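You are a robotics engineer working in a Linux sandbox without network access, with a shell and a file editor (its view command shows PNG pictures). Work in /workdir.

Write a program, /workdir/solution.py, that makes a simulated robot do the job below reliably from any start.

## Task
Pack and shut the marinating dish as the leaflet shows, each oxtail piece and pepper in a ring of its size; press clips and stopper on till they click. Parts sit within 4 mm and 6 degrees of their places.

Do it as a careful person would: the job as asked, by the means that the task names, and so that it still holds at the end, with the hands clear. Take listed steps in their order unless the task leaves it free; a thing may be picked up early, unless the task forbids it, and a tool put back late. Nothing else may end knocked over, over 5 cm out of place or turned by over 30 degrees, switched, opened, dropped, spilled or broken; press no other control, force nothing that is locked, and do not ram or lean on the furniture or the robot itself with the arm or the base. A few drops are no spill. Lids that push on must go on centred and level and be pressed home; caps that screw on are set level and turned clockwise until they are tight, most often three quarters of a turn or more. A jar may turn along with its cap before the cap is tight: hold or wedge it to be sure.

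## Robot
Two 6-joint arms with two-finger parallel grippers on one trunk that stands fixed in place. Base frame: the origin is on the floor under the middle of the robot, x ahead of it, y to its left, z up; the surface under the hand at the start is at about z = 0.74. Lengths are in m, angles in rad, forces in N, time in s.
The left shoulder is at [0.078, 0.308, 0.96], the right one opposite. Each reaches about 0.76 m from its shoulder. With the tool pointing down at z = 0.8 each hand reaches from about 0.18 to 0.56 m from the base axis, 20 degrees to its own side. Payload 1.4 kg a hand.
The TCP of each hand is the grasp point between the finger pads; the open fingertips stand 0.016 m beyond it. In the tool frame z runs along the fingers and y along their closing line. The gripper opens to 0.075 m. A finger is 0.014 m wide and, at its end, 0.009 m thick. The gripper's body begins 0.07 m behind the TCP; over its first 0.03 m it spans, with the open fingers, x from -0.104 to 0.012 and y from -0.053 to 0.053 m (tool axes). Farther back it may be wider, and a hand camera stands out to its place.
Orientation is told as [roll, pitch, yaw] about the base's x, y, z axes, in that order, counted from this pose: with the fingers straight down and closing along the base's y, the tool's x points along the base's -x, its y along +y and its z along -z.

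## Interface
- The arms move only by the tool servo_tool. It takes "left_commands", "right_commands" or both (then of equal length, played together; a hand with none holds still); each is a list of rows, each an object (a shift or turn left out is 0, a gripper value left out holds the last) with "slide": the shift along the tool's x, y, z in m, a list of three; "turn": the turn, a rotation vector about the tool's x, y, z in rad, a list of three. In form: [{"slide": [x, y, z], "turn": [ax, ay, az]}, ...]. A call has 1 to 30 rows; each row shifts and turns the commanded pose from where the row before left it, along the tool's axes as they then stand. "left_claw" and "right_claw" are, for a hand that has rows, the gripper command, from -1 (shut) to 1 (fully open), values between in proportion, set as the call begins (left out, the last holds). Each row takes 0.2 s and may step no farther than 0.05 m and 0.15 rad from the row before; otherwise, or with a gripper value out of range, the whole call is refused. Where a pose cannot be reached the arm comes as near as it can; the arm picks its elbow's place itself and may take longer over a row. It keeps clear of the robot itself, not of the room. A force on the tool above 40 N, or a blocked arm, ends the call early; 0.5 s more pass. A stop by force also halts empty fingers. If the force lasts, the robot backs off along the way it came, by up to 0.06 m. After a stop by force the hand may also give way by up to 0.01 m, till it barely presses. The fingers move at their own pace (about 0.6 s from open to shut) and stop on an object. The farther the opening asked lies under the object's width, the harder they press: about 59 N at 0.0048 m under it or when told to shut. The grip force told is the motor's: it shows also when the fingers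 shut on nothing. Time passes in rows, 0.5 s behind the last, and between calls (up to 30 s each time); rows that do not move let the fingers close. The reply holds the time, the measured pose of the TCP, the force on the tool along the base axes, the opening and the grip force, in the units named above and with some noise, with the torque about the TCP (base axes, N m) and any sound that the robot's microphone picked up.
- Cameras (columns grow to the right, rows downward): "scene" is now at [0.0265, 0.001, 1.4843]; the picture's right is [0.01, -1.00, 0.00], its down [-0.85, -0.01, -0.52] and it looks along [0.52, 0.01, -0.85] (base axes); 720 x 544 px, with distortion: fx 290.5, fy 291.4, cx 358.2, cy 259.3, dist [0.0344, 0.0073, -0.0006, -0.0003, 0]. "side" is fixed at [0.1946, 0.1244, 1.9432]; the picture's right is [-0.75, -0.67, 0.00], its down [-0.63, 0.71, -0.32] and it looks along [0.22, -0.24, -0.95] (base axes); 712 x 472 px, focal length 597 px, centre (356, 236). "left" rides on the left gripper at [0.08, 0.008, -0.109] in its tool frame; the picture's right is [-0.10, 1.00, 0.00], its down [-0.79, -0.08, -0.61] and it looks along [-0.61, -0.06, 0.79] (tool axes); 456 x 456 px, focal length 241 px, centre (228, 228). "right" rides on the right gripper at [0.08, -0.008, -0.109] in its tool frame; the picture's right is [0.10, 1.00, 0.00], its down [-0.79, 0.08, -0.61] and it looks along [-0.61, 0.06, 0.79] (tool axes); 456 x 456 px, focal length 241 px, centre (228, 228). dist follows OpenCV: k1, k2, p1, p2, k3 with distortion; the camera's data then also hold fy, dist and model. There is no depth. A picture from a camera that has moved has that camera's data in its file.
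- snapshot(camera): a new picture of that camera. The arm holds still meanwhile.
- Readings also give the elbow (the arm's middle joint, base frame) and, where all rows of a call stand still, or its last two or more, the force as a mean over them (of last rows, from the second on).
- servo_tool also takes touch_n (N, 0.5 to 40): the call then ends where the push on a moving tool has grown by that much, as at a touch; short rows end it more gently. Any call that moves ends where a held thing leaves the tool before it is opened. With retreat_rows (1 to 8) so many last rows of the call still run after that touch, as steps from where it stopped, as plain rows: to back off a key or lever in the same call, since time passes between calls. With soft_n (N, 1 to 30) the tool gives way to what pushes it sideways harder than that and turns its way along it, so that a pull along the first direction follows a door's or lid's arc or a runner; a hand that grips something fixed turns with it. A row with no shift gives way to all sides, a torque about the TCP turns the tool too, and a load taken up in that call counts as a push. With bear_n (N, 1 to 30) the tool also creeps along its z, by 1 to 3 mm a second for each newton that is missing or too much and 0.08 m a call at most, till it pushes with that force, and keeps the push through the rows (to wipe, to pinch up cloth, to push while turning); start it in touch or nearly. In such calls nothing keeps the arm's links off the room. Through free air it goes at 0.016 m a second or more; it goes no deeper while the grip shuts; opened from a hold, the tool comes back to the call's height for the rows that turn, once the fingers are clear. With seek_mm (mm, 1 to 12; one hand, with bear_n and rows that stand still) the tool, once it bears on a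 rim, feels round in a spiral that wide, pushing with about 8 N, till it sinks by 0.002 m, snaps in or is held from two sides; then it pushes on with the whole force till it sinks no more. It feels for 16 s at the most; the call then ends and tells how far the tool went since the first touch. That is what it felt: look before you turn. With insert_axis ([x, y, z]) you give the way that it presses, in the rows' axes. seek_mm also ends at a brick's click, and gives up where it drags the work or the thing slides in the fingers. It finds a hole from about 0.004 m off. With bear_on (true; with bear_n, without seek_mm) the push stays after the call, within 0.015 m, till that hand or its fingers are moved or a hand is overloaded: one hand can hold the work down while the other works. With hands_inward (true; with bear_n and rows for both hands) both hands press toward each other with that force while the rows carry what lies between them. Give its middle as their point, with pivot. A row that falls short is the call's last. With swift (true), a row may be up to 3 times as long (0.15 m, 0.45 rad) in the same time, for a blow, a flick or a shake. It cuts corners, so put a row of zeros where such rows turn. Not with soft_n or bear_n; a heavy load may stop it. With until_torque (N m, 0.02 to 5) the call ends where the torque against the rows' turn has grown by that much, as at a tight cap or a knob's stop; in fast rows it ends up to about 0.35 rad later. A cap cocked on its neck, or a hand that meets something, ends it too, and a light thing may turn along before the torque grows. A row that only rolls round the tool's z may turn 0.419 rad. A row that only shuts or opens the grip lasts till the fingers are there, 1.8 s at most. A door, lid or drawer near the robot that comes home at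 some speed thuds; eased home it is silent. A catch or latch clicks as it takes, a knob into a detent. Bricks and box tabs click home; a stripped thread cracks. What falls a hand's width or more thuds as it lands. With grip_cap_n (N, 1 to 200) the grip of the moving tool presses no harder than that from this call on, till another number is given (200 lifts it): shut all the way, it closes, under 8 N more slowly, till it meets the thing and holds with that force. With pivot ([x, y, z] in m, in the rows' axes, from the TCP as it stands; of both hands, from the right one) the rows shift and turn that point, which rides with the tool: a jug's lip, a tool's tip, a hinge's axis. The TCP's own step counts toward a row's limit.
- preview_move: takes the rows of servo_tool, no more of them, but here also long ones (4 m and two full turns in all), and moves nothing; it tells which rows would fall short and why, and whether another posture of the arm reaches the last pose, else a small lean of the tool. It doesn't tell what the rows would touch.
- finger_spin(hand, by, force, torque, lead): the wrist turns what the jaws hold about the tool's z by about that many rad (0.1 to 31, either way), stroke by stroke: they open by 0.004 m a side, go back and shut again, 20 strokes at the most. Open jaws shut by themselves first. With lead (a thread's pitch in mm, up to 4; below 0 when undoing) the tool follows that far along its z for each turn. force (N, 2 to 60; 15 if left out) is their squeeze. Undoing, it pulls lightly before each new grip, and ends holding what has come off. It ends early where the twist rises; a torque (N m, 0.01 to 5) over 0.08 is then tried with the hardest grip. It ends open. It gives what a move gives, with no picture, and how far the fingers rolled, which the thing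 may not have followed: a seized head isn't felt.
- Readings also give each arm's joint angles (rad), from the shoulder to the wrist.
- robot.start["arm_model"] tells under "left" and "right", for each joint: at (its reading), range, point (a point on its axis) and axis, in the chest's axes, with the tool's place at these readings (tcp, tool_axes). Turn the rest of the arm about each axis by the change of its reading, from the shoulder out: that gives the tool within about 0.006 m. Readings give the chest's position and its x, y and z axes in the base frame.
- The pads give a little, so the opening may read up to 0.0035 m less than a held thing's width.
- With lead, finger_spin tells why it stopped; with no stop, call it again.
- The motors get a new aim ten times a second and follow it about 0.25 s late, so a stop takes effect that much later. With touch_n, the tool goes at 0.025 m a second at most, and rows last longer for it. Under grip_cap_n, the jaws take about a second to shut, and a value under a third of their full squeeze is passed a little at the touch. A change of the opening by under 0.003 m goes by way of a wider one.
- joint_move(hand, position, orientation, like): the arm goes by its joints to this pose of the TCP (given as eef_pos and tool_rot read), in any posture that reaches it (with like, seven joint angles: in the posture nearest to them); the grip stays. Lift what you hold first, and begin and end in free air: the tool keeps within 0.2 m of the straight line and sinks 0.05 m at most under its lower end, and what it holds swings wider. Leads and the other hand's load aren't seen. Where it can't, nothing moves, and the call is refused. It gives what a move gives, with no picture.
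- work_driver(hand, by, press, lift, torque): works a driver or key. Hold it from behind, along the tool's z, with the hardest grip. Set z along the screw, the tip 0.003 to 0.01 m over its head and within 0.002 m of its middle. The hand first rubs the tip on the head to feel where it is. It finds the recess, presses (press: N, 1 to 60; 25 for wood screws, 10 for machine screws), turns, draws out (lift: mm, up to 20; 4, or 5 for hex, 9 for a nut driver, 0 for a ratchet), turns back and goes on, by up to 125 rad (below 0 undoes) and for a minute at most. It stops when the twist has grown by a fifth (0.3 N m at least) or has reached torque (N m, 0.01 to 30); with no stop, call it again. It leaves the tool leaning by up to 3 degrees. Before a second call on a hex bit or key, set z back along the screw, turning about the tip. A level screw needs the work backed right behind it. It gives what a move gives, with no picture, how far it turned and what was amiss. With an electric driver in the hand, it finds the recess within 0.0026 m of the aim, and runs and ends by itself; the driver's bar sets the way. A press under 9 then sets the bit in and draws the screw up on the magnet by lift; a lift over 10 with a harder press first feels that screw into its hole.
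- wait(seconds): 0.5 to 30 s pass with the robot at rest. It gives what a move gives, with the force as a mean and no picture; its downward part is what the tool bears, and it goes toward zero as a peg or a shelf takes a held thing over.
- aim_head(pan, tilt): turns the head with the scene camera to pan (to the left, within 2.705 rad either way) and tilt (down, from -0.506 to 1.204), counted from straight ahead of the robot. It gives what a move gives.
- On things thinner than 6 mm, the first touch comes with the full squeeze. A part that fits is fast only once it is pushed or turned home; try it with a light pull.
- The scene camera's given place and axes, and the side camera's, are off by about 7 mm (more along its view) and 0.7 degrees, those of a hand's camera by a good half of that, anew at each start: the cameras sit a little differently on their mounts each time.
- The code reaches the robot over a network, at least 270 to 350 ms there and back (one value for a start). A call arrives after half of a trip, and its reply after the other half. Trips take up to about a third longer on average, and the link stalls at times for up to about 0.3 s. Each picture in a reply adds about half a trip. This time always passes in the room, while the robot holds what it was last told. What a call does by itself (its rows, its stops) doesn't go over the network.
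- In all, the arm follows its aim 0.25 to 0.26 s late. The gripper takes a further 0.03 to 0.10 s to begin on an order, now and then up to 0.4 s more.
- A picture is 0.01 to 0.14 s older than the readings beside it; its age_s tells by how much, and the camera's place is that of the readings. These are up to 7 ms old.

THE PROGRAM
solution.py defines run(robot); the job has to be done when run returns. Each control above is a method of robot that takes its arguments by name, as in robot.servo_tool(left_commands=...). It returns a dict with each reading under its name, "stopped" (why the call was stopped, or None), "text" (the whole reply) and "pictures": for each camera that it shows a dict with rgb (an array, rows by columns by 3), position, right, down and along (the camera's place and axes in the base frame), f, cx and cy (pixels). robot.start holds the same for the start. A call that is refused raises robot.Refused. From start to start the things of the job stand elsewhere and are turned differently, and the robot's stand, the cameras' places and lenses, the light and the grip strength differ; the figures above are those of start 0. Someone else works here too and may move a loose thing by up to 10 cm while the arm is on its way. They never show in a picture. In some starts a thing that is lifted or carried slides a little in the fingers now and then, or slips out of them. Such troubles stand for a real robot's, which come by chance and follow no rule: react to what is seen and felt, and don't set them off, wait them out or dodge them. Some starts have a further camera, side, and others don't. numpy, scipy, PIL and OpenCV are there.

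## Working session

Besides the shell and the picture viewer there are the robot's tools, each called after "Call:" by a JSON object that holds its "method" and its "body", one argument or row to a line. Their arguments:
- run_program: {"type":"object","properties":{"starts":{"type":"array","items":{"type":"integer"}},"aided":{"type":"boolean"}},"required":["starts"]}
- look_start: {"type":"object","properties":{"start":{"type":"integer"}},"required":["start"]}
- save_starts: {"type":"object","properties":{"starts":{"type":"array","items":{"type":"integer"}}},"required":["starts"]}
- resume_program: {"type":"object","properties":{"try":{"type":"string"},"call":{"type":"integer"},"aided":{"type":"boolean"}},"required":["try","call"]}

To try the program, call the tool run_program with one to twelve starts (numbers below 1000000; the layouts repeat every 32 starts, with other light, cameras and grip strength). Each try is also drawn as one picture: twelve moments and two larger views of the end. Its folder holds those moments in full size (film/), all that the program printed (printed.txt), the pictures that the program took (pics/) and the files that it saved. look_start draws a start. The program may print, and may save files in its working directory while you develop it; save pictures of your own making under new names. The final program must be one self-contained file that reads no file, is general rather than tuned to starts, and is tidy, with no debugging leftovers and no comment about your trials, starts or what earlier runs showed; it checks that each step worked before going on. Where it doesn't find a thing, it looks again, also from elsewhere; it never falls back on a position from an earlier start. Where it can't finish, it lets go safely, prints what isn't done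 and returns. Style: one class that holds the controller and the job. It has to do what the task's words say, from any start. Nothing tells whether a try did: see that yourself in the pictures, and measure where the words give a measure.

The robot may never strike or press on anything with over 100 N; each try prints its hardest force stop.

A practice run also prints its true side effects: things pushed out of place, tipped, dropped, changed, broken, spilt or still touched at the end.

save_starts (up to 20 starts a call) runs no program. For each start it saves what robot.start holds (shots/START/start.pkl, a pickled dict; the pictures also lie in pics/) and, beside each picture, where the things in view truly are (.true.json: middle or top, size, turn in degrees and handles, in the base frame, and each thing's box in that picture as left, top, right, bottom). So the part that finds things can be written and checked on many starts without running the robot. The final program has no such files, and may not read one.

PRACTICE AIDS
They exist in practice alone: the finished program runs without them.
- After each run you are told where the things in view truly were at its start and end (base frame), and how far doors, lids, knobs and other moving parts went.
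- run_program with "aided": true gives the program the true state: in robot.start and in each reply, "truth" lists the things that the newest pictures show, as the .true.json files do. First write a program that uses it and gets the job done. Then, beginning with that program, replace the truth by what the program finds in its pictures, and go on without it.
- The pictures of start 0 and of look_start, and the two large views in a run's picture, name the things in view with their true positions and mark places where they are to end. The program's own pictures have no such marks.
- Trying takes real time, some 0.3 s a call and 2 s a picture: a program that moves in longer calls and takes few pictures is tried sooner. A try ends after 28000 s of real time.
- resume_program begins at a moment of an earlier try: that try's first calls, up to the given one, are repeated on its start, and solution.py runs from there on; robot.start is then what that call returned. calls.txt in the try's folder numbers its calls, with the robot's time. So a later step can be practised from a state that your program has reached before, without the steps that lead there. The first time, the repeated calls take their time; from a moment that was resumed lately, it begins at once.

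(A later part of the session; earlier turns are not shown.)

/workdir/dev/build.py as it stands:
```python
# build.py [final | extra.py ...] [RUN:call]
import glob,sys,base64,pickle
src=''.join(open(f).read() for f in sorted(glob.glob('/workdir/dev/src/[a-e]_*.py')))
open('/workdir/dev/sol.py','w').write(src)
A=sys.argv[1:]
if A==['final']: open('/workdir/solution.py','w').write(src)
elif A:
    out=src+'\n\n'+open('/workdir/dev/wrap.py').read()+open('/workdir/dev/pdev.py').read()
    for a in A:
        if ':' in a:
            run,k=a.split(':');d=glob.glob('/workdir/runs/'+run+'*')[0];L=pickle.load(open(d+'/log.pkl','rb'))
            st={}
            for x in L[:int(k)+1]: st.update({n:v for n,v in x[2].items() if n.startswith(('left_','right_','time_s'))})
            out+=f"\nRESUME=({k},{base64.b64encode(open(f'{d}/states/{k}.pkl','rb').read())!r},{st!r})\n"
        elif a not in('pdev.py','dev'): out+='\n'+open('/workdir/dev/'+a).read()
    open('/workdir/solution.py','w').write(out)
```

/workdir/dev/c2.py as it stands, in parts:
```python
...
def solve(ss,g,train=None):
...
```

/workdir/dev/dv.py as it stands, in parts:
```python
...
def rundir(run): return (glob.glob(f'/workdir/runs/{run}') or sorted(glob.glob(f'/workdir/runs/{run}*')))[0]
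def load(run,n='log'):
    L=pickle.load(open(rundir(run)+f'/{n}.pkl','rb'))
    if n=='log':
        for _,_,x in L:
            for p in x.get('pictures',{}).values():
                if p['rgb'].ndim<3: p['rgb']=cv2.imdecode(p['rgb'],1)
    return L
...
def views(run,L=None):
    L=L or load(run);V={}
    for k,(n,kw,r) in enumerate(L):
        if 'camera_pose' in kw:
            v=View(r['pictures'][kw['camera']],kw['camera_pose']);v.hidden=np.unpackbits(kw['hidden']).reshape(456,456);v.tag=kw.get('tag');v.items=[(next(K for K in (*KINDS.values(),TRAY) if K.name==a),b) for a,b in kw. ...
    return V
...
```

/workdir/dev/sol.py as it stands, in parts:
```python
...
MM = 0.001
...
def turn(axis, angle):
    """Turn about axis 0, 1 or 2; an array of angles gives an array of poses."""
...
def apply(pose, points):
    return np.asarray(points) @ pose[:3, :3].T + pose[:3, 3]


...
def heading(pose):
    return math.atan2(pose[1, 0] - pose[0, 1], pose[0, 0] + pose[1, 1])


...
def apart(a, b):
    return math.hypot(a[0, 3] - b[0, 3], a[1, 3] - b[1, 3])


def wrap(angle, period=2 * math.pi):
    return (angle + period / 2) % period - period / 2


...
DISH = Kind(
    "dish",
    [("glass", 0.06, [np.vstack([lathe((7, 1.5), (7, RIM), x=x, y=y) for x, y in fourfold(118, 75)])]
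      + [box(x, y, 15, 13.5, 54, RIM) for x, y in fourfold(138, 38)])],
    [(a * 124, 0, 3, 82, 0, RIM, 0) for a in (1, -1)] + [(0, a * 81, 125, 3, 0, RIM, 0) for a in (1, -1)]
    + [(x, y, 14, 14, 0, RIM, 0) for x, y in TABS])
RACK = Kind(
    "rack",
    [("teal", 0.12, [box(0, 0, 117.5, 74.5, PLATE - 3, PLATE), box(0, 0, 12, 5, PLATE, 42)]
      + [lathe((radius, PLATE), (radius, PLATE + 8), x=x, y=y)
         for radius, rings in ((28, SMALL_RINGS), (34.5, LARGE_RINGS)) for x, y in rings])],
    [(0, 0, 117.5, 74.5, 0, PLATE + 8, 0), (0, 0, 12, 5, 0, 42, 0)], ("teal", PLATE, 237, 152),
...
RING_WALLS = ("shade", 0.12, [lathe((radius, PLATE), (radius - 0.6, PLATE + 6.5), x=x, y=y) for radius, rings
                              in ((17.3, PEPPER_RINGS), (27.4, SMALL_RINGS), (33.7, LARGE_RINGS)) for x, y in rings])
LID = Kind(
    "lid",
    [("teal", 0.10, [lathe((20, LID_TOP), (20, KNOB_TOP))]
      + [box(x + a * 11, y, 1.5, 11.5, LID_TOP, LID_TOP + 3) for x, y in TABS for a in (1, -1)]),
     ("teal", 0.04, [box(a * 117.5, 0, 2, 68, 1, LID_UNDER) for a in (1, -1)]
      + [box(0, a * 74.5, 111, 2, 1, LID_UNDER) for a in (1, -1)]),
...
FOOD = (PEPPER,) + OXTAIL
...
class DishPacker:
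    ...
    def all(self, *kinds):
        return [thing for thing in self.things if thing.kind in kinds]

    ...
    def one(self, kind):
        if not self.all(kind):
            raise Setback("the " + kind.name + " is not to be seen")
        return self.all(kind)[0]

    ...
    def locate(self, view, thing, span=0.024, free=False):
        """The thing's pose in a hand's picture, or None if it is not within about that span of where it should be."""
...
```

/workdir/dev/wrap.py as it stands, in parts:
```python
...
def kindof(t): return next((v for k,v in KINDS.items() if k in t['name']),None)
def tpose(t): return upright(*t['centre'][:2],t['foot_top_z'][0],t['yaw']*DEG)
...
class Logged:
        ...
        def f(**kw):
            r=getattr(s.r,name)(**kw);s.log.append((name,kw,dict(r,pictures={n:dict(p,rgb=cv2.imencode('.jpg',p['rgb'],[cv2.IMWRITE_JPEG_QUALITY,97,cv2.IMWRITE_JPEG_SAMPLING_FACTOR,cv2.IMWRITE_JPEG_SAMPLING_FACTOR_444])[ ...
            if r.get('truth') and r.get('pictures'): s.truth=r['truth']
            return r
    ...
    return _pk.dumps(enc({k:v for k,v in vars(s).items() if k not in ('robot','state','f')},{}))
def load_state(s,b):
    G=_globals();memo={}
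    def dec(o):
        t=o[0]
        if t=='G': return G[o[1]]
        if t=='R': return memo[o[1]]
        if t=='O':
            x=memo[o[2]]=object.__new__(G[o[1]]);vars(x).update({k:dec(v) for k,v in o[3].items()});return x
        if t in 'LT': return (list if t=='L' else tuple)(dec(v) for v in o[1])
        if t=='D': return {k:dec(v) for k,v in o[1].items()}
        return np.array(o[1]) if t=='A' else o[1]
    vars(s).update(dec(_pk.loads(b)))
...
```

```bash
cd /workdir/dev; cat sv.py; sed -n 175,414p src/b_vision.py
```

```text
# sv.py RUN:k,k RUN:k ... : show logged hand pictures with what was fitted
from dv import *
ims=[]
for a in sys.argv[1:]:
    run,ks=a.split(':');L=load(run);V=views(run,L)
    for k in map(int,ks.split(',')):
        k=max(i for i in range(k+1) if L[i][2].get('pictures'))
        ims.append(draw(V[k],V[k].items,2,label=f'{run[-2:]}:{k}')[:580] if k in V else cv2.resize(list(L[k][2]['pictures'].values())[0]['rgb'][110:400,130:586],None,fx=2,fy=2,interpolation=cv2.INTER_CUBIC))
    del L,V
save(grid(ims,min(len(ims),2)))
    def on_level(self, pixels, height):
        pixels = np.asarray(pixels, float)
        rays = np.dstack([(np.atleast_2d(pixels)[None] - self.centre) / self.focal, [[1.0] * len(np.atleast_2d(pixels))]])
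        rays = rays[0] @ self.camera[:3, :3].T
        points = self.camera[:3, 3] + rays * (height - self.camera[2, 3]) / np.minimum(rays[:, 2:], -0.02)
        return points.reshape(pixels.shape[:-1] + (3,))

    def hide(self, points):
        """Mark the pixels that the hull of these points covers."""
        hull = cv2.convexHull(np.clip(self.pixels(points), -4000, 4000).astype(np.int32))
        cv2.fillConvexPoly(self.hidden, hull, 1)
        cv2.polylines(self.hidden, [hull], True, 1, 3)

    def shows(self, pixels):
        col, row = (np.clip(np.rint(pixels[..., k]), 0, self.hidden.shape[1 - k] - 1).astype(int) for k in (0, 1))
        return self.hidden[row, col] == 0

    def colour(self, name):
        """How much of that colour each pixel has, whatever its brightness."""
        if name not in self.maps:
            r, g, b = self.hues
            self.maps[name] = {"teal": (g + b) / 2 - r, "glass": np.minimum(b - r, 0.1), "blue": np.maximum(b - g, 0),
                               "red": r - 2 * g + b, "orange": np.maximum(r - 1.5 * g, 0), "curry": g - b,
                               "shade": -np.log(self.smooth[..., 1])}[name]
        return self.maps[name]

    def chart(self, name, height):
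        """From above, the cells of CHART at that height which have that colour and no other."""
        r, g, b = self.hues
        wood = np.median(self.smooth[(r - b > 0.45) & (g > b)], 0)
        grey = np.minimum(0.55 - np.abs(r - b) / (3 * (wood[0] - wood[2]) / wood.sum()), 0.25 - np.abs(r - g))
        tests = {"teal": (g - r - 0.3, b - r - 0.25, 0.2 + g - b), "blue": (b - g - 0.24,),
                 "red": (r - 2 * g + b - 0.65, 0.22 + b - g), "orange": (r - 1.5 * g - 0.28, g - b - 0.22),
                 "curry": (g - b - 0.46, r - g - 0.2, 0.45 + 1.5 * g - r), "grey": (grey,),
                 "white": (grey, self.smooth[..., 2] / wood[2] - 1.5), "wood": (-grey, 0.62 + b - g, g - b - 0.1, 0.75 + g - r, r - g)}
        pixels = self.pixels(CHART + (0, 0, height))
        return ((sample(np.minimum.reduce(tests[name]), pixels) > 0) & self.shows(pixels)).astype(np.uint8)

    def holes(self):
        """The middles of the small spots that are not teal and have teal all round."""
        if "holes" not in self.maps:
            teal = self.smooth[..., 1:].mean(-1) - self.smooth[..., 0]
            around = cv2.morphologyEx(teal, cv2.MORPH_CLOSE, cv2.getStructuringElement(cv2.MORPH_ELLIPSE, (19, 19)))
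            depth = (around - teal) / np.maximum(around, 15) * (around > 15)
            _, labels, stats, _ = cv2.connectedComponentsWithStats((depth > 0.38).astype(np.uint8))
            spots = []
            for label, (x, y, w, h, area) in enumerate(stats):
                if label and 4 <= area <= 260 and max(w, h) <= 20 and area >= 0.5 * w * h and min(x, y) > 0:
                    window = np.s_[y - 1:y + h + 1, x - 1:x + w + 1]
                    near = cv2.dilate((labels[window] == label).astype(np.uint8), np.ones((3, 3)))
                    m = cv2.moments(np.clip((depth[window] - 0.15) / 0.45, 0, 1) * near)
                    if depth[window].max() > 0.6:
                        spots.append((x - 1 + m["m10"] / m["m00"], y - 1 + m["m01"] / m["m00"]))
            self.maps["holes"] = np.array(spots).reshape(-1, 2)
        return self.maps["holes"]


def sample(image, pixels):
    flat = pixels.reshape(-1, pixels.shape[-2], 2).astype(np.float32)
    return cv2.remap(image, flat, None, cv2.INTER_LINEAR, borderMode=cv2.BORDER_REPLICATE).reshape(pixels.shape[:-1])


def patches(kind, view, foot):
    """Where patches lie that could be this part, standing at that height: (how unlike, size, pose), best first."""
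    colour, height, length, width = kind.patch
    cells = view.chart(colour, foot + height * MM)
    disc = cv2.getStructuringElement(cv2.MORPH_ELLIPSE, (9, 9) if colour in ("teal", "white") else (3, 3))
    cells = cv2.morphologyEx(cells, cv2.MORPH_CLOSE, np.ones((3, 3)))
    cv2.drawContours(cells, cv2.findContours(cells, cv2.RETR_EXTERNAL, cv2.CHAIN_APPROX_SIMPLE)[0], -1, 1, cv2.FILLED)
    found = []
    for contour in cv2.findContours(cv2.morphologyEx(cells, cv2.MORPH_OPEN, disc), cv2.RETR_EXTERNAL, cv2.CHAIN_APPROX_SIMPLE)[0]:
        m = cv2.moments(cv2.convexHull(contour))
        if m["m00"] > 4:
            spread, axes = np.linalg.eigh(np.array([[m["mu20"], m["mu11"]], [m["mu11"], m["mu02"]]]) / m["m00"])
            sides = np.sqrt(spread[::-1]) * (3.5 if length > 100 else 4) * CELL + CELL
            unlike = np.linalg.norm(np.log(sides / (length * MM, width * MM)))
            x, y = CHART[0, 0, :2] + np.array([m["m10"], m["m01"]]) / m["m00"] * CELL
            found.append((unlike, math.sqrt(sides.prod()), upright(x, y, foot, math.atan2(axes[1, 1], axes[0, 1]))))
    return sorted(found, key=lambda entry: entry[0])


def leaflet_feet(view):
    """The middles of the lower edges of the leaflets: long edges with the table before them and paper behind."""
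    grey = view.chart("grey", TABLE).astype(np.float32)

    def band(near, far):
        return cv2.blur(np.roll(grey, -round((near + far) / 2 / CELL), 1), (round((far - near) / CELL), round(0.42 / CELL)))

    score = np.minimum(band(0.002, 0.014) - band(-0.014, -0.002), 1.4 * band(0.18, 0.24)) * (CHART[..., 0] > 0.45)
    feet = []
    while score.max() > 0.55:
        foot = CHART[np.unravel_index(score.argmax(), score.shape)] + (0, 0, TABLE)
        score[np.abs(CHART[..., 1] - foot[1]) < 0.4] = 0
        feet.append(foot)
    return feet


def outline(solids, pose, view, spacing=2.5):
    """Points on the outline of these solids: in the part's frame, as pixels, and the way out of the outline."""
    found, hulls = [], []
    for solid in solids:
        depth = view.local(apply(pose, solid))[:, 2]
        if depth.max() <= NEAREST:
            continue
        if depth.min() <= NEAREST:          # cut off what lies behind the camera
            a, b = (k.ravel() for k in np.meshgrid(np.flatnonzero(depth > NEAREST), np.flatnonzero(depth <= NEAREST)))
            cut = solid[a] + (solid[b] - solid[a]) * ((depth[a] - NEAREST) / (depth[a] - depth[b]))[:, None]
            solid = np.vstack([solid[depth > NEAREST], cut])
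            depth = view.local(apply(pose, solid))[:, 2]
        corners = view.pixels(apply(pose, solid))
        a = cv2.convexHull(corners.astype(np.float32), returnPoints=False)[:, 0]
        b = np.roll(a, -1)
        along = corners[b] - corners[a]
        length = np.linalg.norm(along, axis=1) + 1e-9
        normal = np.c_[along[:, 1], -along[:, 0]] / length[:, None]
        ends = np.r_[0, np.cumsum(length)]
        at = np.arange(spacing / 2, ends[-1], spacing)
        edge = np.searchsorted(ends, at) - 1
        t = ((at - ends[edge]) / length[edge])[:, None]
        w = t * depth[a[edge], None] / (t * depth[a[edge], None] + (1 - t) * depth[b[edge], None])
        found.append(np.c_[solid[a[edge]] * (1 - w) + solid[b[edge]] * w, corners[a[edge]] + along[edge] * t,
                           normal[edge], np.full(len(at), len(hulls))])
        hulls.append((normal, (corners[a] * normal).sum(1)))
    found = np.vstack(found + [np.zeros((0, 8))])
    found = found[(np.abs(found[:, 3:5] - view.centre) < 1.5 * view.centre).all(1)]
    for index, (normal, offset) in enumerate(hulls):
        outside = ((found[:, 3:5] + 1.5 * found[:, 5:7]) @ normal.T - offset).max(1) > 0
        found = found[outside | (found[:, 7] == index)]
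    return found[:, :3], found[:, 3:5], found[:, 5:7]


def edges(image, pixels, normals, reach):
    """Along each normal, where the colour falls off most steeply, and by how much."""
    t = np.arange(-reach - 1, reach + 1.01, 0.5)
    profile = sample(image, pixels[:, None] + normals[:, None] * t[:, None])
    fall, t, rows = profile[:, :-4] - profile[:, 4:], t[2:-2], np.arange(len(pixels))
    peak = (fall[:, 1:-1] >= fall[:, :-2]) & (fall[:, 1:-1] > fall[:, 2:])
    best = 1 + (peak * fall[:, 1:-1] * np.exp(-0.5 * (t[1:-1] / reach) ** 2)).argmax(1)
    before, top, after = fall[rows, best - 1], fall[rows, best], fall[rows, best + 1]
    fine = np.clip(0.5 * (before - after) / np.minimum(before - 2 * top + after, -1e-6), -1, 1)
    return t[best] + 0.5 * fine, top * peak[rows, best - 1]


def search(kind, view, guess, span, yaws, pitch):
    """The shift (up to span, in steps of pitch) and turn of the guess whose outline the picture bears out best."""
    ticks = np.arange(-round(span / pitch), round(span / pitch) + 1) * pitch
    shifts = np.array([(x, y, 0.0) for x in ticks for y in ticks])
    blur = max(1.0, 0.5 * pitch * view.focal / np.linalg.norm(guess[:3, 3] - view.camera[:3, 3]))
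    total, seen = np.zeros((2, len(yaws), len(shifts)))
    for colour, least, solids in kind.layers:
        image = cv2.GaussianBlur(view.colour(colour), (0, 0), 0.7 * blur)
        for k, yaw in enumerate(yaws):
            pose = guess @ turn(2, yaw)
            points, pixels, normals = outline(solids, pose, view)
            every = len(points) // 110 + 1
            points, normals = apply(pose, points[::every]), normals[::every] * 1.3 * blur
            for first in range(0, len(shifts) if len(points) > 1 else 0, 4000):
                part = np.s_[first:first + 4000]
                pixels = view.pixels(points + shifts[part, None])
                length = np.minimum(np.linalg.norm(np.gradient(pixels, axis=1), axis=-1), 4 * every) * view.shows(pixels)
                fall = sample(image, pixels - normals) - sample(image, pixels + normals)
                total[k, part] += (np.tanh(fall / (2.5 * least)) * length).sum(1)
                seen[k, part] += length.sum(1)
    if kind.holes is not None and len(view.holes()):
        spots = np.ones(view.hidden.shape, np.uint8)
        spots[tuple(np.rint(view.holes()).astype(int).T[::-1])] = 0
        spots = np.exp(-0.5 * (cv2.distanceTransform(spots, cv2.DIST_L2, 3) / blur) ** 2)
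        for k, yaw in enumerate(yaws):
            total[k] += 10 * sample(spots, view.pixels(apply(guess @ turn(2, yaw), kind.holes) + shifts[:, None])).sum(1)
    score = total / (0.6 * seen + 0.4 * seen.max() + 1)
    k, best = np.unravel_index(score.argmax(), score.shape)
    return shift(*shifts[best]) @ guess @ turn(2, yaws[k])


@dataclass
class Sight:
    pose: np.ndarray
    weight: np.ndarray      # what the picture alone tells of the pose: the inverse of its covariance
    support: float          # the share of the outline in view that has an edge on it
    seen: float             # the share of the outline that is in view
    holes: int
    contrast: float         # how well the colour falls off across the outline, from -1 to 1


def fit(kind, view, guess, spread, reaches=(8, 5, 3, 2), start=None):
    """Fit the pose to the picture; spread is how far the guess may be off, along and about its axes."""
    prior = np.zeros((7, 7))
    prior[:6, :6] = np.diag(np.asarray(spread) ** -2.0) if np.ndim(spread) == 1 else np.linalg.inv(spread)
    prior[6, 6] = 0.5 ** -2                 # the seventh unknown: how many pixels blur adds to every outline
    pose, fat = guess if start is None else start, 0.0
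    for reach in reaches:
        marks, in_view, in_all, contrast = [np.zeros((0, 8))], 0, 1, 0.0
        for colour, least, solids in kind.layers:
            points, pixels, normals = outline(solids, pose, view)
            shown = view.shows(pixels) & view.shows(pixels + 2 * normals) & view.shows(pixels - 2 * normals)
            in_view, in_all = in_view + shown.sum(), in_all + len(shown)
            if shown.any():
                points, pixels, normals = points[shown], pixels[shown], normals[shown]
                offset, fall = edges(view.colour(colour), pixels, normals, reach)
                inside, outside = sample(view.colour(colour), np.array([pixels - 1.5 * normals, pixels + 1.5 * normals]))
                contrast += np.tanh((inside - outside) / (2.5 * least)).sum()
                pixels = pixels + normals * offset[:, None]
                marks.append(np.c_[points, pixels, normals, np.ones(len(points))][(fall > least) & view.shows(pixels)])
        if kind.holes is not None and reach <= 5 and len(view.holes()):
            gaps = np.linalg.norm(view.holes()[:, None] - view.pixels(apply(pose, kind.holes)), axis=2)
            close = gaps.min(1) < min(reach, 3.5)
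            for axis in np.eye(2) * 4:
                marks.append(np.c_[kind.holes[gaps.argmin(1)], view.holes(), np.tile([*axis, 0], (len(gaps), 1))][close])
        points, pixels, normals, is_edge = np.split(np.vstack(marks), [3, 5, 7], axis=1)
        for _ in range(4):
            local = view.local(apply(pose, points))
            miss = ((view.pixels(apply(pose, points)) - pixels) * normals).sum(1) + fat * is_edge[:, 0]
            pull = np.c_[normals, -(normals * local[:, :2]).sum(1) / local[:, 2]] * view.focal / local[:, 2:]
            pull = pull @ view.camera[:3, :3].T @ pose[:3, :3]
            slope = np.c_[pull, np.cross(points, pull), is_edge]
            trust = 0.5 / (1 + (miss / np.linalg.norm(normals, axis=1) / (0.35 * reach)) ** 2)
            weight = slope.T @ (slope * trust[:, None])
            change = -np.linalg.solve(weight + prior, slope.T @ (trust * miss) + prior @ np.r_[between(guess, pose), fat])
            pose, fat = pose @ step(change), fat + change[6]
    weight = weight[:6, :6] - np.outer(weight[:6, 6], weight[6, :6]) / (weight[6, 6] + prior[6, 6])
    good = np.abs(miss) < 0.75 * reach * np.linalg.norm(normals, axis=1)
    on_edge = is_edge[:, 0] > 0
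    return Sight(pose, weight, (good & on_edge).sum() / max(in_view, 12), in_view / in_all, (good & ~on_edge).sum() // 2,
                 contrast / max(in_view, 12))


def fingertips(pictures):
    """The pixels of the two open fingertips, from pictures with different backgrounds."""
    stack = np.stack([cv2.GaussianBlur(rgb[150:270].astype(np.float32), (0, 0), 0.7) for rgb in pictures])
    vivid = cv2.resize(np.median(2 * stack.max(-1) - stack.min(-1), 0), None, fx=4, fy=4, interpolation=cv2.INTER_CUBIC)
    tips = []
    for left in (100, 234):
        half = vivid[:, 4 * left:4 * (left + 122)]
        dark, bright = np.percentile(half[320:], 15), np.median(half[80:240])
        labels = cv2.connectedComponents((half < 0.55 * dark + 0.45 * bright).astype(np.uint8))[1]
        rows, cols = np.nonzero(labels == 1 + np.bincount(labels[400:].ravel(), minlength=2)[1:].argmax())
        if not len(rows):
            return None
        tips.append((left + (cols[rows < rows.min() + 14].mean() - 1.5) / 4, 150 + (rows.min() - 2) / 4))
    return np.array(tips)
```

```bash
cd /workdir/dev; python sv.py 024_start20:370,379,416,418; cat dv.py | head -60
```

```text
from sol import *
import pickle,glob,json,time,sys
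np.set_printoptions(precision=3,suppress=True,linewidth=170)
KINDS={'clip':CLIP,'dish':DISH,'rack':RACK,'lid':LID,'pepper':PEPPER,'small':SMALL,'large':LARGE,'stopper':STOPPER}
def kindof(t): return next((v for k,v in KINDS.items() if k in t['name']),None)
def tpose(t): return upright(*t['centre'][:2],t['foot_top_z'][0],t['yaw']*DEG)
def rundir(run): return (glob.glob(f'/workdir/runs/{run}') or sorted(glob.glob(f'/workdir/runs/{run}*')))[0]
def load(run,n='log'):
    L=pickle.load(open(rundir(run)+f'/{n}.pkl','rb'))
    if n=='log':
        for _,_,x in L:
            for p in x.get('pictures',{}).values():
                if p['rgb'].ndim<3: p['rgb']=cv2.imdecode(p['rgb'],1)
    return L
def save(im,n='m'): cv2.imwrite(f'/workdir/dev/img/{n}.png',np.ascontiguousarray(im[...,::-1]))
def T4(c): T=shift(*c[0]);T[:3,:3]=c[1];return T
def mmdeg(x): return np.r_[x[:3]/MM,x[3:6]/DEG].round(1)
def draw(view,items,sc=2,crop=None,label=''):
    im=cv2.resize(view.rgb,None,fx=sc,fy=sc,interpolation=cv2.INTER_CUBIC)
    h=cv2.resize(view.hidden,None,fx=sc,fy=sc,interpolation=cv2.INTER_NEAREST)>0
    im[h]=(im[h]*0.7+np.array([0,0,50])).astype(np.uint8)
    for n,(kind,pose) in enumerate(items):
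        for _,_,S in kind.layers:
            for p in outline(S,pose,view,3/sc*1.5)[1]:
                if abs(p).max()<2000: cv2.circle(im,tuple(((p+.5)*sc-.5).round().astype(int).tolist()),0 if sc<3 else 1,[(0,255,0),(255,255,0),(255,0,255)][n%3],-1)
    if crop is not None:
        c,r=crop;c=np.clip(np.array(c),r,np.array(view.rgb.shape[1::-1])-r).astype(int);im=im[(c[1]-r)*sc:(c[1]+r)*sc,(c[0]-r)*sc:(c[0]+r)*sc].copy()
    cv2.putText(im,str(label),(2,12),0,0.42,(0,0,0),3);cv2.putText(im,str(label),(2,12),0,0.42,(255,255,0));return im
def grid(ims,n):
    h=max(i.shape[0] for i in ims);w=max(i.shape[1] for i in ims);M=np.zeros((h*((len(ims)+n-1)//n),w*n,3),np.uint8)
    for k,i in enumerate(ims): M[k//n*h:k//n*h+i.shape[0],k%n*w:k%n*w+i.shape[1]]=i
    return M
def views(run,L=None):
    L=L or load(run);V={}
    for k,(n,kw,r) in enumerate(L):
        if 'camera_pose' in kw:
            v=View(r['pictures'][kw['camera']],kw['camera_pose']);v.hidden=np.unpackbits(kw['hidden']).reshape(456,456);v.tag=kw.get('tag');v.items=[(next(K for K in (*KINDS.values(),TRAY) if K.name==a),b) for a,b in kw.get('items',[])];v.truth=r.get('truth');v.tool=kw['tool'];v.k=k;v.hand=kw['camera'];V[k]=v
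    return V
def shape_fit(model,g,sig,obs,sched=(6,4,3,2,2),psig=(.01,.01,1e-4,1e-4,1e-4,.1)):
    # obs: list of [pose, views]; model(g)->layers
    g=np.array(g,float);g0=g.copy();n=len(g)
    for reach in sched:
        M=[]
        for oi,(pose,vs) in enumerate(obs):
            for v in vs:
                for li,(col,least,S) in enumerate(model(g)):
                    X,uv,nr=outline(S,pose,v,3)
                    if not len(X): continue
                    ok=v.shows(uv)&v.shows(uv+3*nr)&v.shows(uv-3*nr)
                    if ok.sum()<5: continue
                    X,uv,nr=X[ok],uv[ok],nr[ok];off,fall=edges(v.colour(col),uv,nr,reach);k=fall>least
                    W=np.vstack(S);D=[]
                    # express each point by its two hull corners
                    A=np.vstack([(i+o,j+o) for s,o in zip(S,np.cumsum([0]+[len(s) for s in S])) if v.local(apply(pose,s))[:,2].min()>.01 for h in [cv2.convexHull(v.pixels(apply(pose,s)).astype(np.float32),returnPoints=False)[:,0]] for i,j in zip(h,np.roll(h,-1))])
                    d=W[A[:,1]]-W[A[:,0]];t=np.clip(((X[:,None]-W[A[:,0]])*d).sum(-1)/((d*d).sum(-1)+1e-12),0,1);e=np.linalg.norm(W[A[:,0]]+d*t[...,None]-X[:,None],axis=-1).argmin(1)
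                    M.append((oi,li,v,A[e][k],t[np.arange(len(X)),e][k,None],(uv+nr*off[:,None])[k],nr[k]))
        def res(z):
            W=[np.vstack(S) for _,_,S in model(z[:n])];P=[o[0]@step(z[n+6*i:n+6*i+6]*MM) for i,o in enumerate(obs)]
            return np.concatenate([(z[:n]-g0)/sig,z[n:]*MM/np.tile(psig,len(obs))]+[((v.pixels(apply(P[oi],W[li][A[:,0]]*(1-t)+W[li][A[:,1]]*t))-uv)*nr).sum(1) for oi,li,v,A,t,uv,nr in M])
        r=least_squares(res,np.r_[g,np.zeros(6*len(obs))],loss='cauchy',f_scale=max(reach/4,.6),max_nfev=10);g=r.x[:n]
```

View /workdir/dev/img/m.png

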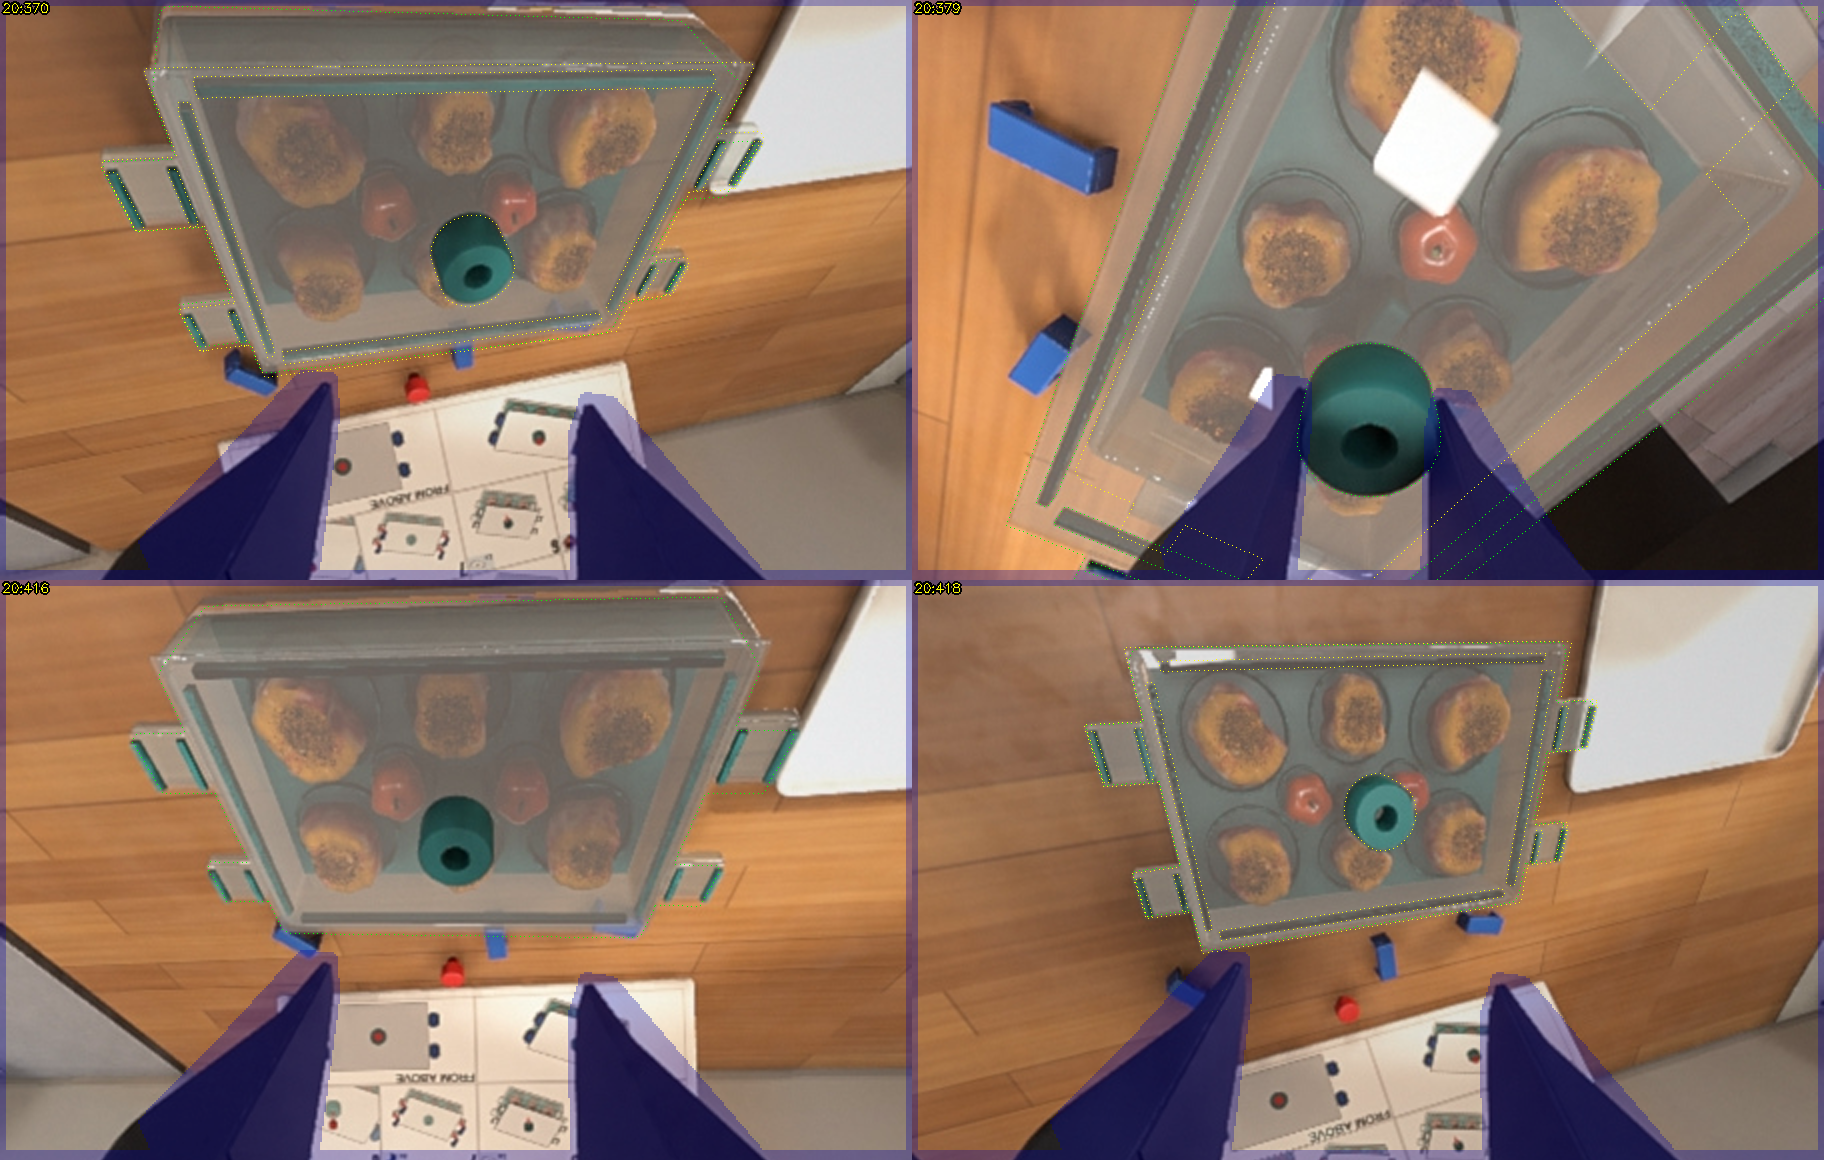

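```bash
cd /workdir/dev; sed -n 40,60p wrap.py; cat b4.py | head -30; cd ../runs; for r in 020_start* 021* 022* 023* 024*; do echo $r $(ls $r/states 2>/dev/null | wc -l) $(grep -c "CONFIRM lid" $r/notes.txt) $(ls $r/log.pkl 2>/dev/null); done
```

```text
        if t=='G': return G[o[1]]
        if t=='R': return memo[o[1]]
        if t=='O':
            x=memo[o[2]]=object.__new__(G[o[1]]);vars(x).update({k:dec(v) for k,v in o[3].items()});return x
        if t in 'LT': return (list if t=='L' else tuple)(dec(v) for v in o[1])
        if t=='D': return {k:dec(v) for k,v in o[1].items()}
        return np.array(o[1]) if t=='A' else o[1]
    vars(s).update(dec(_pk.loads(b)))
RESUME=None
from dv import *
import sol
KN={k.name:k for k in FOOD}
def obs():
  for r,k,pic,cam,hid,tool,H,D,E,F in pickle.load(open('foodobs.pkl','rb')):
    v=View(pic,cam);v.hidden=hid;v.tool=tool;yield r,k,v,H,D,E,[(KN[a],b) for a,b in F]
def scene(H,D,E,F,rng):
    s=object.__new__(DishPacker);s.arms={};O=upright(E[0,3],E[1,3],H[2,3],heading(E))@np.linalg.inv(H)
    dish=Thing(DISH,O@D);rack=Thing(RACK,O@H,seat=Site(dish,STEPS[0][2][0],final=True));s.things=[dish,rack]
    for kind,P in F:
        seat=min(next(st[2] for st in STEPS if st[0] is kind),key=lambda S:apart(H@S,P))
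        s.things.append(Thing(kind,O@H@seat@turn(2,heading(P)-heading(H)+rng.normal(0,.1)),seat=Site(rack,seat,final=True)))
    return s,rack
if __name__=='__main__':
  rng=np.random.default_rng(0);R=[]
  for r,k,v,H,D,E,F in obs():
    s,rack=scene(H,D,E,F,rng);P=s.locate(v,rack)
    if P is None: print(r,k,'rack NONE');continue
    s.update(rack,P)
    for th,(kind,T) in zip(s.things[2:],F):
        if apart(H@th.seat.offset,T)>.008: continue
        px=v.pixels(apply(th.pose,th.hull()))
        if v.shows(px).mean()<.85: continue
        m=s.measure(v,P,th,th.seat)
        if m is None: print(r,k,kind.name,'NONE');continue
        est=np.linalg.solve(th.seat.pose(),th.pose);tr=np.linalg.solve(H@th.seat.offset,T);e=(est-tr)[:2,3]/MM
        d=apply(np.linalg.inv(th.seat.pose()),v.camera[:3,3]);sl=math.atan2(np.hypot(*d[:2]),d[2]-.03)/DEG;u=d[:2]/np.hypot(*d[:2])
        R.append((r,k,FOOD.index(kind),sl,e@u,e@(-u[1],u[0]),wrap(heading(est)-heading(tr))/DEG,*e,hash((r,*np.round(T[:2,3],3))),*(turn(2,-heading(tr))[:2,:2]@e)))
  A=np.array([x[2:] for x in R],float)
  for i,kind in enumerate(FOOD):
020_start11 7 1 020_start11/log.pkl
020_start16 0 0 020_start16/log.pkl
020_start19 0 0 020_start19/log.pkl
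020_start21 0 0 020_start21/log.pkl
021_start11 5 0 021_start11/log.pkl
022_start11 7 0 022_start11/log.pkl
023_start11 19 0 023_start11/log.pkl
023_start16 24 1
023_start19 6 0 023_start19/log.pkl
023_start21 17 0 023_start21/log.pkl
024_start19 24 1 024_start19/log.pkl
024_start20 23 3 024_start20/log.pkl
024_start5 14 0 024_start5/log.pkl
024_start9 19 1 024_start9/log.pkl
```

```bash
cd /workdir/dev; python build.py; cat > b5.py <<'EOF'
from dv import *
import sol,os
G=vars(sol);exec(open('wrap.py').read(),G);load_state=G['load_state']
def state(run,k):
    d=rundir(run);n=max(int(f[:-4]) for f in os.listdir(d+'/states') if int(f[:-4])<k)
    s=object.__new__(DishPacker);load_state(s,open(f'{d}/states/{n}.pkl','rb').read());return s
def looks(s,mode):
    dish,rack=s.one(DISH),s.one(RACK);parts=[]
    if 'r' in mode: parts+=[(rack,[RING_WALLS])]
    if 'g' in mode: parts+=[(dish,DISH.layers)]
    if 'f' in mode: parts+=[(f,[(c,l*.5,S) for c,l,S in f.kind.layers]) for f in s.all(*FOOD)]
    layers={}
    for part,shown in parts:
        place=np.linalg.solve(dish.pose,part.pose)
        for c,l,S in shown: layers.setdefault((c,l if c!='glass' else .05),[]).extend(apply(place,x) for x in S)
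    return replace(DISH,layers=[(*k,v) for k,v in layers.items()])
if __name__=='__main__':
  for run in sys.argv[1:]:
    L=load(run);V=views(run,L)
    for k,v in V.items():
        names=[a.name for a,_ in v.items]
        if 'lid' in names and 'dish' in names:
            s=state(run,k);lid=dict((a.name,b) for a,b in v.items)['lid'];dish=s.one(DISH)
            if apart(lid,dish.pose)>.04: continue
            T={kindof(t):tpose(t) for t in v.truth if kindof(t) in (LID,DISH)}
            if len(T)<2: continue
            def rel(D,P):
                if abs(wrap(heading(D)-heading(dish.pose)))>2: D=D@turn(2,math.pi)
                return apply(np.linalg.inv(D),P[:3,3])/MM
            tl=next(t for t in v.truth if kindof(t) is LID);TL=T[LID].copy();TL[2,3]=tl['centre'][2]-.017
            out=f'{run[-7:]} {k} z{rel(T[DISH],TL)[2]:.0f}'
            for mode in ('rg','r','f','fr'):
                s.guise=lambda t,m=mode:looks(s,m);un=DishPacker.unobstructed
                s.unobstructed=(lambda view,t:view) if 'f' in mode else (lambda view,t:un(s,view,t))
                for a in s.arms.values(): a.holds=None
                F=[];f0=sol.fit
                def ff(*a,**kw): F.append(f0(*a,**kw));return F[-1]
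                sol.fit=ff;p=s.locate(v,dish);sol.fit=f0
                e=rel(F[-1].pose,lid)-rel(T[DISH],TL)
                out+=f" |{mode}{'!' if p is None else ' '}s{F[-1].support:.2f} "+' '.join('%4.1f'%x for x in e)
            print(out)
    del L,V
EOF
python b5.py 024_start9 024_start19 024_start20 020_start11
```

```text
_start9 444 z93 |rg s0.55 -1.2  0.4 -0.3 |r s0.47 -4.0 -1.7  0.0 |f s0.47 -1.8 -0.4 -3.8 |fr!s0.31 -1.8 -0.3 -3.4
_start9 457 z53 |rg s0.64 -0.6  0.4 -1.5 |r!s0.37 -2.3 -1.9 -0.4 |f s0.74 -0.4 -0.8 -2.0 |fr!s0.45 -0.8 -0.7 -1.2
start19 519 z95 |rg s0.62  1.0 -0.7 -0.1 |r!s0.38  1.9 -2.5  0.5 |f s0.59  0.3 -0.6  0.3 |fr!s0.36  0.8 -1.0 -1.1
start19 530 z53 |rg s0.63  0.8  0.7 -2.5 |r!s0.25 -24.2 -9.3 -3.0 |f s0.69  0.6 -0.0 -1.7 |fr!s0.38  0.7  0.0 -1.5
start20 359 z94 |rg s0.53 -0.5  0.1  0.4 |r!s0.38 -1.2 -1.8  0.0 |f!s0.45 -0.7 -0.9 -0.6 |fr!s0.38 -0.6 -0.7 -0.3
start20 370 z53 |rg s0.52  1.3  5.7  1.3 |r!s0.08 -1.0 -2.1  0.7 |f s0.46 -1.4 -1.2  0.1 |fr!s0.26 -1.4 -1.3  0.2
start20 379 z97 |rg s0.45 -19.6 -0.4 -0.5 |r!s0.13 -2.3  8.2 -0.3 |f!s0.41 -0.9 -1.8 -0.8 |fr!s0.29 -0.7 -0.9  0.2
start20 390 z57 |rg s0.54 -15.7 -2.6  0.5 |r s0.46 -16.8 -1.5  0.3 |f s0.48 -16.2 -0.7 -0.8 |fr!s0.43 -16.4 -0.7 -0.6
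start20 402 z96 |rg!s0.43  2.3 -4.2 -1.1 |r s0.51  2.0 -1.2  1.5 |f s0.49  2.6  0.0  0.9 |fr!s0.37  2.5 -0.1  1.2
start20 418 z53 |rg s0.75 -0.1  1.4 -1.6 |r!s0.43  0.3 -1.0 -1.0 |f s0.71 -0.7  0.4  0.2 |fr s0.46 -0.4 -0.1 -0.5
start11 141 z53 |rg s0.63 -0.9 -1.7 -2.5 |r s0.47 -0.7 -2.1 -1.2 |f s0.82 -3.4 -5.4 -0.2 |fr s0.54 -0.6 -1.7 -0.9
```

```bash
cd /workdir/dev; sed -i "s/(c,l\*.5,S)/(c,l*float(mode[-3:]),S)/; s/for mode in ('rg','r','f','fr')/for mode in ('f0.3','f0.2','f.12','fg0.2')/" b5.py; python b5.py 024_start9 024_start19 024_start20
```

```text
_start9 444 z93 |f0.3 s0.55 -1.5 -0.7 -3.7 |f0.2 s0.56 -1.6 -0.6 -3.6 |f.12 s0.56 -1.7 -0.6 -3.6 |fg0.2 s0.59 -1.0  0.3 -0.5
_start9 457 z53 |f0.3 s0.78 -0.3 -0.8 -2.2 |f0.2 s0.77 -0.3 -0.8 -2.3 |f.12 s0.78 -0.3 -0.8 -2.2 |fg0.2 s0.78 -0.4  0.1 -1.8
start19 519 z95 |f0.3 s0.61  0.3 -0.6  0.3 |f0.2 s0.63  0.2 -0.7  0.3 |f.12 s0.62  0.3 -0.7  0.2 |fg0.2 s0.71  0.6 -0.6  0.3
start19 530 z53 |f0.3 s0.74  0.6 -0.0 -1.6 |f0.2 s0.74  0.6 -0.1 -1.7 |f.12 s0.75  0.6 -0.1 -1.7 |fg0.2 s0.77  0.6  0.1 -2.7
start20 359 z94 |f0.3 s0.54 -0.8 -0.8 -0.5 |f0.2 s0.58 -0.9 -0.8 -0.5 |f.12 s0.61 -0.9 -0.8 -0.4 |fg0.2 s0.63 -0.5 -0.2  0.2
start20 370 z53 |f0.3 s0.61 -1.3 -1.3 -0.2 |f0.2 s0.68 -1.3 -1.3 -0.2 |f.12 s0.69 -1.3 -1.3 -0.1 |fg0.2 s0.66 -0.6 -1.7 -1.7
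start20 379 z97 |f0.3 s0.51 -1.0 -1.2 -0.7 |f0.2 s0.54 -1.0 -1.1 -0.7 |f.12 s0.55 -1.1 -0.8 -0.5 |fg0.2 s0.66 -1.0 -0.5  0.2
start20 390 z57 |f0.3 s0.57 -16.1 -0.7 -0.9 |f0.2 s0.58 -16.1 -0.7 -0.8 |f.12 s0.60 -16.1 -0.8 -0.8 |fg0.2 s0.58 -16.0 -1.8 -0.2
start20 402 z96 |f0.3 s0.58  2.7 -0.1  0.7 |f0.2 s0.62  2.6 -0.1  0.6 |f.12 s0.63  2.6 -0.1  0.6 |fg0.2 s0.57  2.8  0.0  0.9
start20 418 z53 |f0.3 s0.75 -0.7  0.5  0.4 |f0.2 s0.77 -0.7  0.5  0.3 |f.12 s0.76 -0.7  0.5  0.3 |fg0.2 s0.79  0.0  1.2 -2.0
```

```bash
cd /workdir/runs;  p(){ awk -v a=$2 -v b=$3 '$1>=a && $1<=b' $1/notes.txt | grep -v -E "locate lid|hold" | sed -E 's/ [0-9]+s +/ /; s/ M\[[^]]*\]//; s/ oxtail//; s/tool off \[[^]]*\]//; s/ lag.*//' | cut -c1-120; }; p 024_start20 535 640
```

```text
535 take True gap 20.3
539 aim:  world [3.1 -3.6 47.5] TRUE[1.0 -5.3 48.5 -63.0] tilt 1 EST[2.0 -4.0 47.9]
541 lower [27.5 18.5] at [-0.5 1.2 18.8] F[-0.2 -0.2 0.2]
542 aim:  world [-0.3 1.2 18.4] TRUE[-2.2 -0.6 20.5 -63.0] tilt 1 EST[-0.2 1.4 18.5]
543 lower [4.5] at [-0.0 1.1 5.4] F[0.8 0.5 0.9]
544 aim:  world [0.8 1.4 6.4] TRUE[0.0 0.0 7.5 -63.0] tilt 0 EST[0.9 1.3 6.3]
545 !! snap 
545 lower [-3.0] at [1.1 1.3 0.3] F[-0.2 0.4 5.3]
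546 !! pop 
548 CONFIRM stopper False TRUE[0.0 0.0 7.5 -63.0] tilt 0 EST[0.0 0.0 0.0]
548 PLAN stopper [367.7 -86.1 813.5] right seat [367.7 -86.1 813.5] cost 5.7 w22 face 105 tilt 0 spin 105   cpu 0.0
550 locate stopper  sup 0.98 c0.99 seen 0.98 h0 moved [-0.4 1.3 -0.0 -0.0 0.0 0.0] err[2.0 18.1 -2.5 63.4]
553 lower [36.0 13.0 0.0] at [0.5 0.3 -0.9] F[-0.4 0.2 -0.8]
554 take True gap 20.3
557 aim:  world [-0.0 1.5 47.2] TRUE[-0.2 -1.0 49.5 -62.0] tilt 0 EST[-0.0 1.6 47.8]
559 lower [27.5 18.5] at [-0.1 0.7 20.0] F[1.0 0.2 0.8]
560 aim:  world [0.3 0.9 20.1] TRUE[-1.4 -1.8 22.5 -62.0] tilt 0 EST[0.2 0.9 20.2]
561 lower [4.5] at [0.8 0.9 4.7] F[-0.5 1.3 -0.3]
562 aim:  world [0.7 1.9 4.8] TRUE[-0.2 -1.0 6.5 -62.0] tilt 1 EST[0.9 1.6 5.1]
563 lower [-3.0] at [0.9 1.8 -0.5] F[-0.4 1.0 3.5]
565 push (4, 0) at [0.8 1.9 -0.5] [0.1 -0.1 -0.2] F[-2.9 -0.8 2.5]
567 push (3, 2) at [1.1 1.9 -0.4] [0.1 -0.2 -0.3] F[-1.2 -0.2 1.3]
569 push (3, 3.5) at [2.1 1.9 -0.3] [0.3 -0.1 -0.4] F[-0.1 -0.7 2.5]
571 push (12, 0) at [2.0 1.6 -0.3] [0.3 -0.1 -0.4] F[-1.3 -1.7 2.2]
574 lower [27.5 18.5] at [0.7 -0.3 23.3] F[-0.1 -0.1 1.4]
575 aim:  world [0.2 -0.8 23.5] TRUE[-1.6 -2.8 25.5 -62.0] tilt 1 EST[-0.2 -0.7 23.3]
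576 lower [4.5] at [0.5 -0.9 10.4] F[0.0 -1.1 4.3]
579 lower [27.5 18.5] at [0.4 0.1 22.6] F[0.2 0.2 0.8]
580 aim:  world [0.5 0.1 22.6] TRUE[-1.4 -1.8 23.5 -62.0] tilt 2 EST[0.3 0.0 22.4]
581 lower [15.5] at [-1.3 1.4 15.8] F[-0.5 0.0 0.0]
582 lower [4.5] at [0.1 1.8 7.8] F[-0.6 1.1 1.1]
583 aim:  world [2.0 1.3 8.3] TRUE[0.8 -1.2 9.5 -62.0] tilt 2 EST[1.9 1.0 7.8]
584 lower [-3.0] at [-0.5 2.7 0.5] F[-1.4 2.2 7.8]
586 push (4, 0) at [-0.2 2.7 0.9] [0.1 -0.4 0.0] F[0.1 1.1 1.5]
588 push (3, 2) at [-0.2 2.8 0.7] [0.2 -0.5 -0.2] F[-3.4 -2.0 3.5]
590 push (3, 3.5) at [-0.1 2.9 1.3] [0.3 -0.5 0.0] F[1.8 1.6 1.8]
592 push (12, 0) at [-0.6 2.8 0.9] [0.3 -0.6 -0.1] F[0.0 1.8 3.0]
595 lower [27.5 18.5] at [1.2 0.9 25.2] F[-0.2 0.3 0.5]
596 aim:  world [3.2 -0.4 24.8] TRUE[1.4 -3.3 25.5 -62.0] tilt 2 EST[2.8 -1.0 24.5]
597 lower [15.5] at [0.3 -2.0 14.8] F[-0.1 -0.3 -0.7]
598 lower [4.5] at [2.0 1.2 7.5] F[0.0 -0.4 0.0]
599 aim:  world [0.5 2.8 7.5] TRUE[-1.0 0.2 8.5 -62.0] tilt 3 EST[0.9 2.7 7.5]
600 lower [-3.0] at [2.4 2.0 0.6] F[3.4 1.8 5.5]
602 push (4, 0) at [2.5 1.9 1.2] [0.3 0.1 -0.2] F[-0.9 -0.8 0.0]
604 push (3, 2) at [2.1 2.5 1.2] [0.5 0.2 -0.2] F[-0.5 -0.2 0.7]
606 push (3, 3.5) at [3.2 2.2 1.0] [0.4 0.6 -0.4] F[-0.4 -0.5 -0.1]
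608 push (12, 0) at [3.2 2.1 1.0] [0.6 0.6 -0.4] F[-0.6 -0.9 1.7]
611 lower [27.5 18.5] at [0.0 0.4 22.4] F[-0.4 -0.3 1.0]
612 aim:  world [-1.7 1.0 22.2] TRUE[-3.1 -0.4 23.5 -63.0] tilt 4 EST[-1.7 1.4 22.2]
613 lower [15.5] at [-2.0 -1.7 14.3] F[-0.4 -0.3 0.6]
614 lower [4.5] at [1.2 -0.5 10.4] F[-0.6 -0.8 2.7]
617 lower [27.5 18.5] at [0.4 0.9 22.7] F[1.4 0.1 -0.5]
618 aim:  world [3.6 2.3 22.6] TRUE[2.8 -1.6 23.5 -63.0] tilt 4 EST[3.8 1.6 22.7]
619 lower [15.5] at [-0.7 -1.0 11.7] F[0.6 0.6 -0.2]
620 lower [4.5] at [-0.7 -0.4 10.6] F[1.5 0.0 3.3]
621 SETBACK the stopper does not click
622 lower [11.0] at [0.5 1.9 16.0] F[-1.7 -1.7 -0.8]
623 lower [-3.0] at [1.4 1.1 -0.1] F[-0.4 1.4 1.6]
629 survey 17 dish[3.3 17.1 0.0 0.5] stop[1.0 18.1 -2.5 63.4]
629 PLAN stopper [367.0 -84.9 813.5] right seat [368.8 -85.9 813.5] cost 5.7 w22 face 300 tilt 0 spin 105   cpu 0.0
631 locate stopper  sup 1.00 c1.00 seen 0.98 h0 moved [3.7 -1.3 -0.1 0.0 0.0 -0.0] err[4.9 17.6 -2.6 63.4]
634 lower [36.0 13.0 0.0] at [0.8 0.1 -0.3] F[0.5 0.5 0.6]
635 take True gap 20.0
638 aim:  world [0.7 -1.4 46.9] TRUE[1.0 -0.2 50.5 -64.0] tilt 0 EST[0.4 -1.4 47.4]
640 lower [27.5 18.5] at [-0.3 0.3 19.0] F[-0.1 -0.3 0.3]
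```

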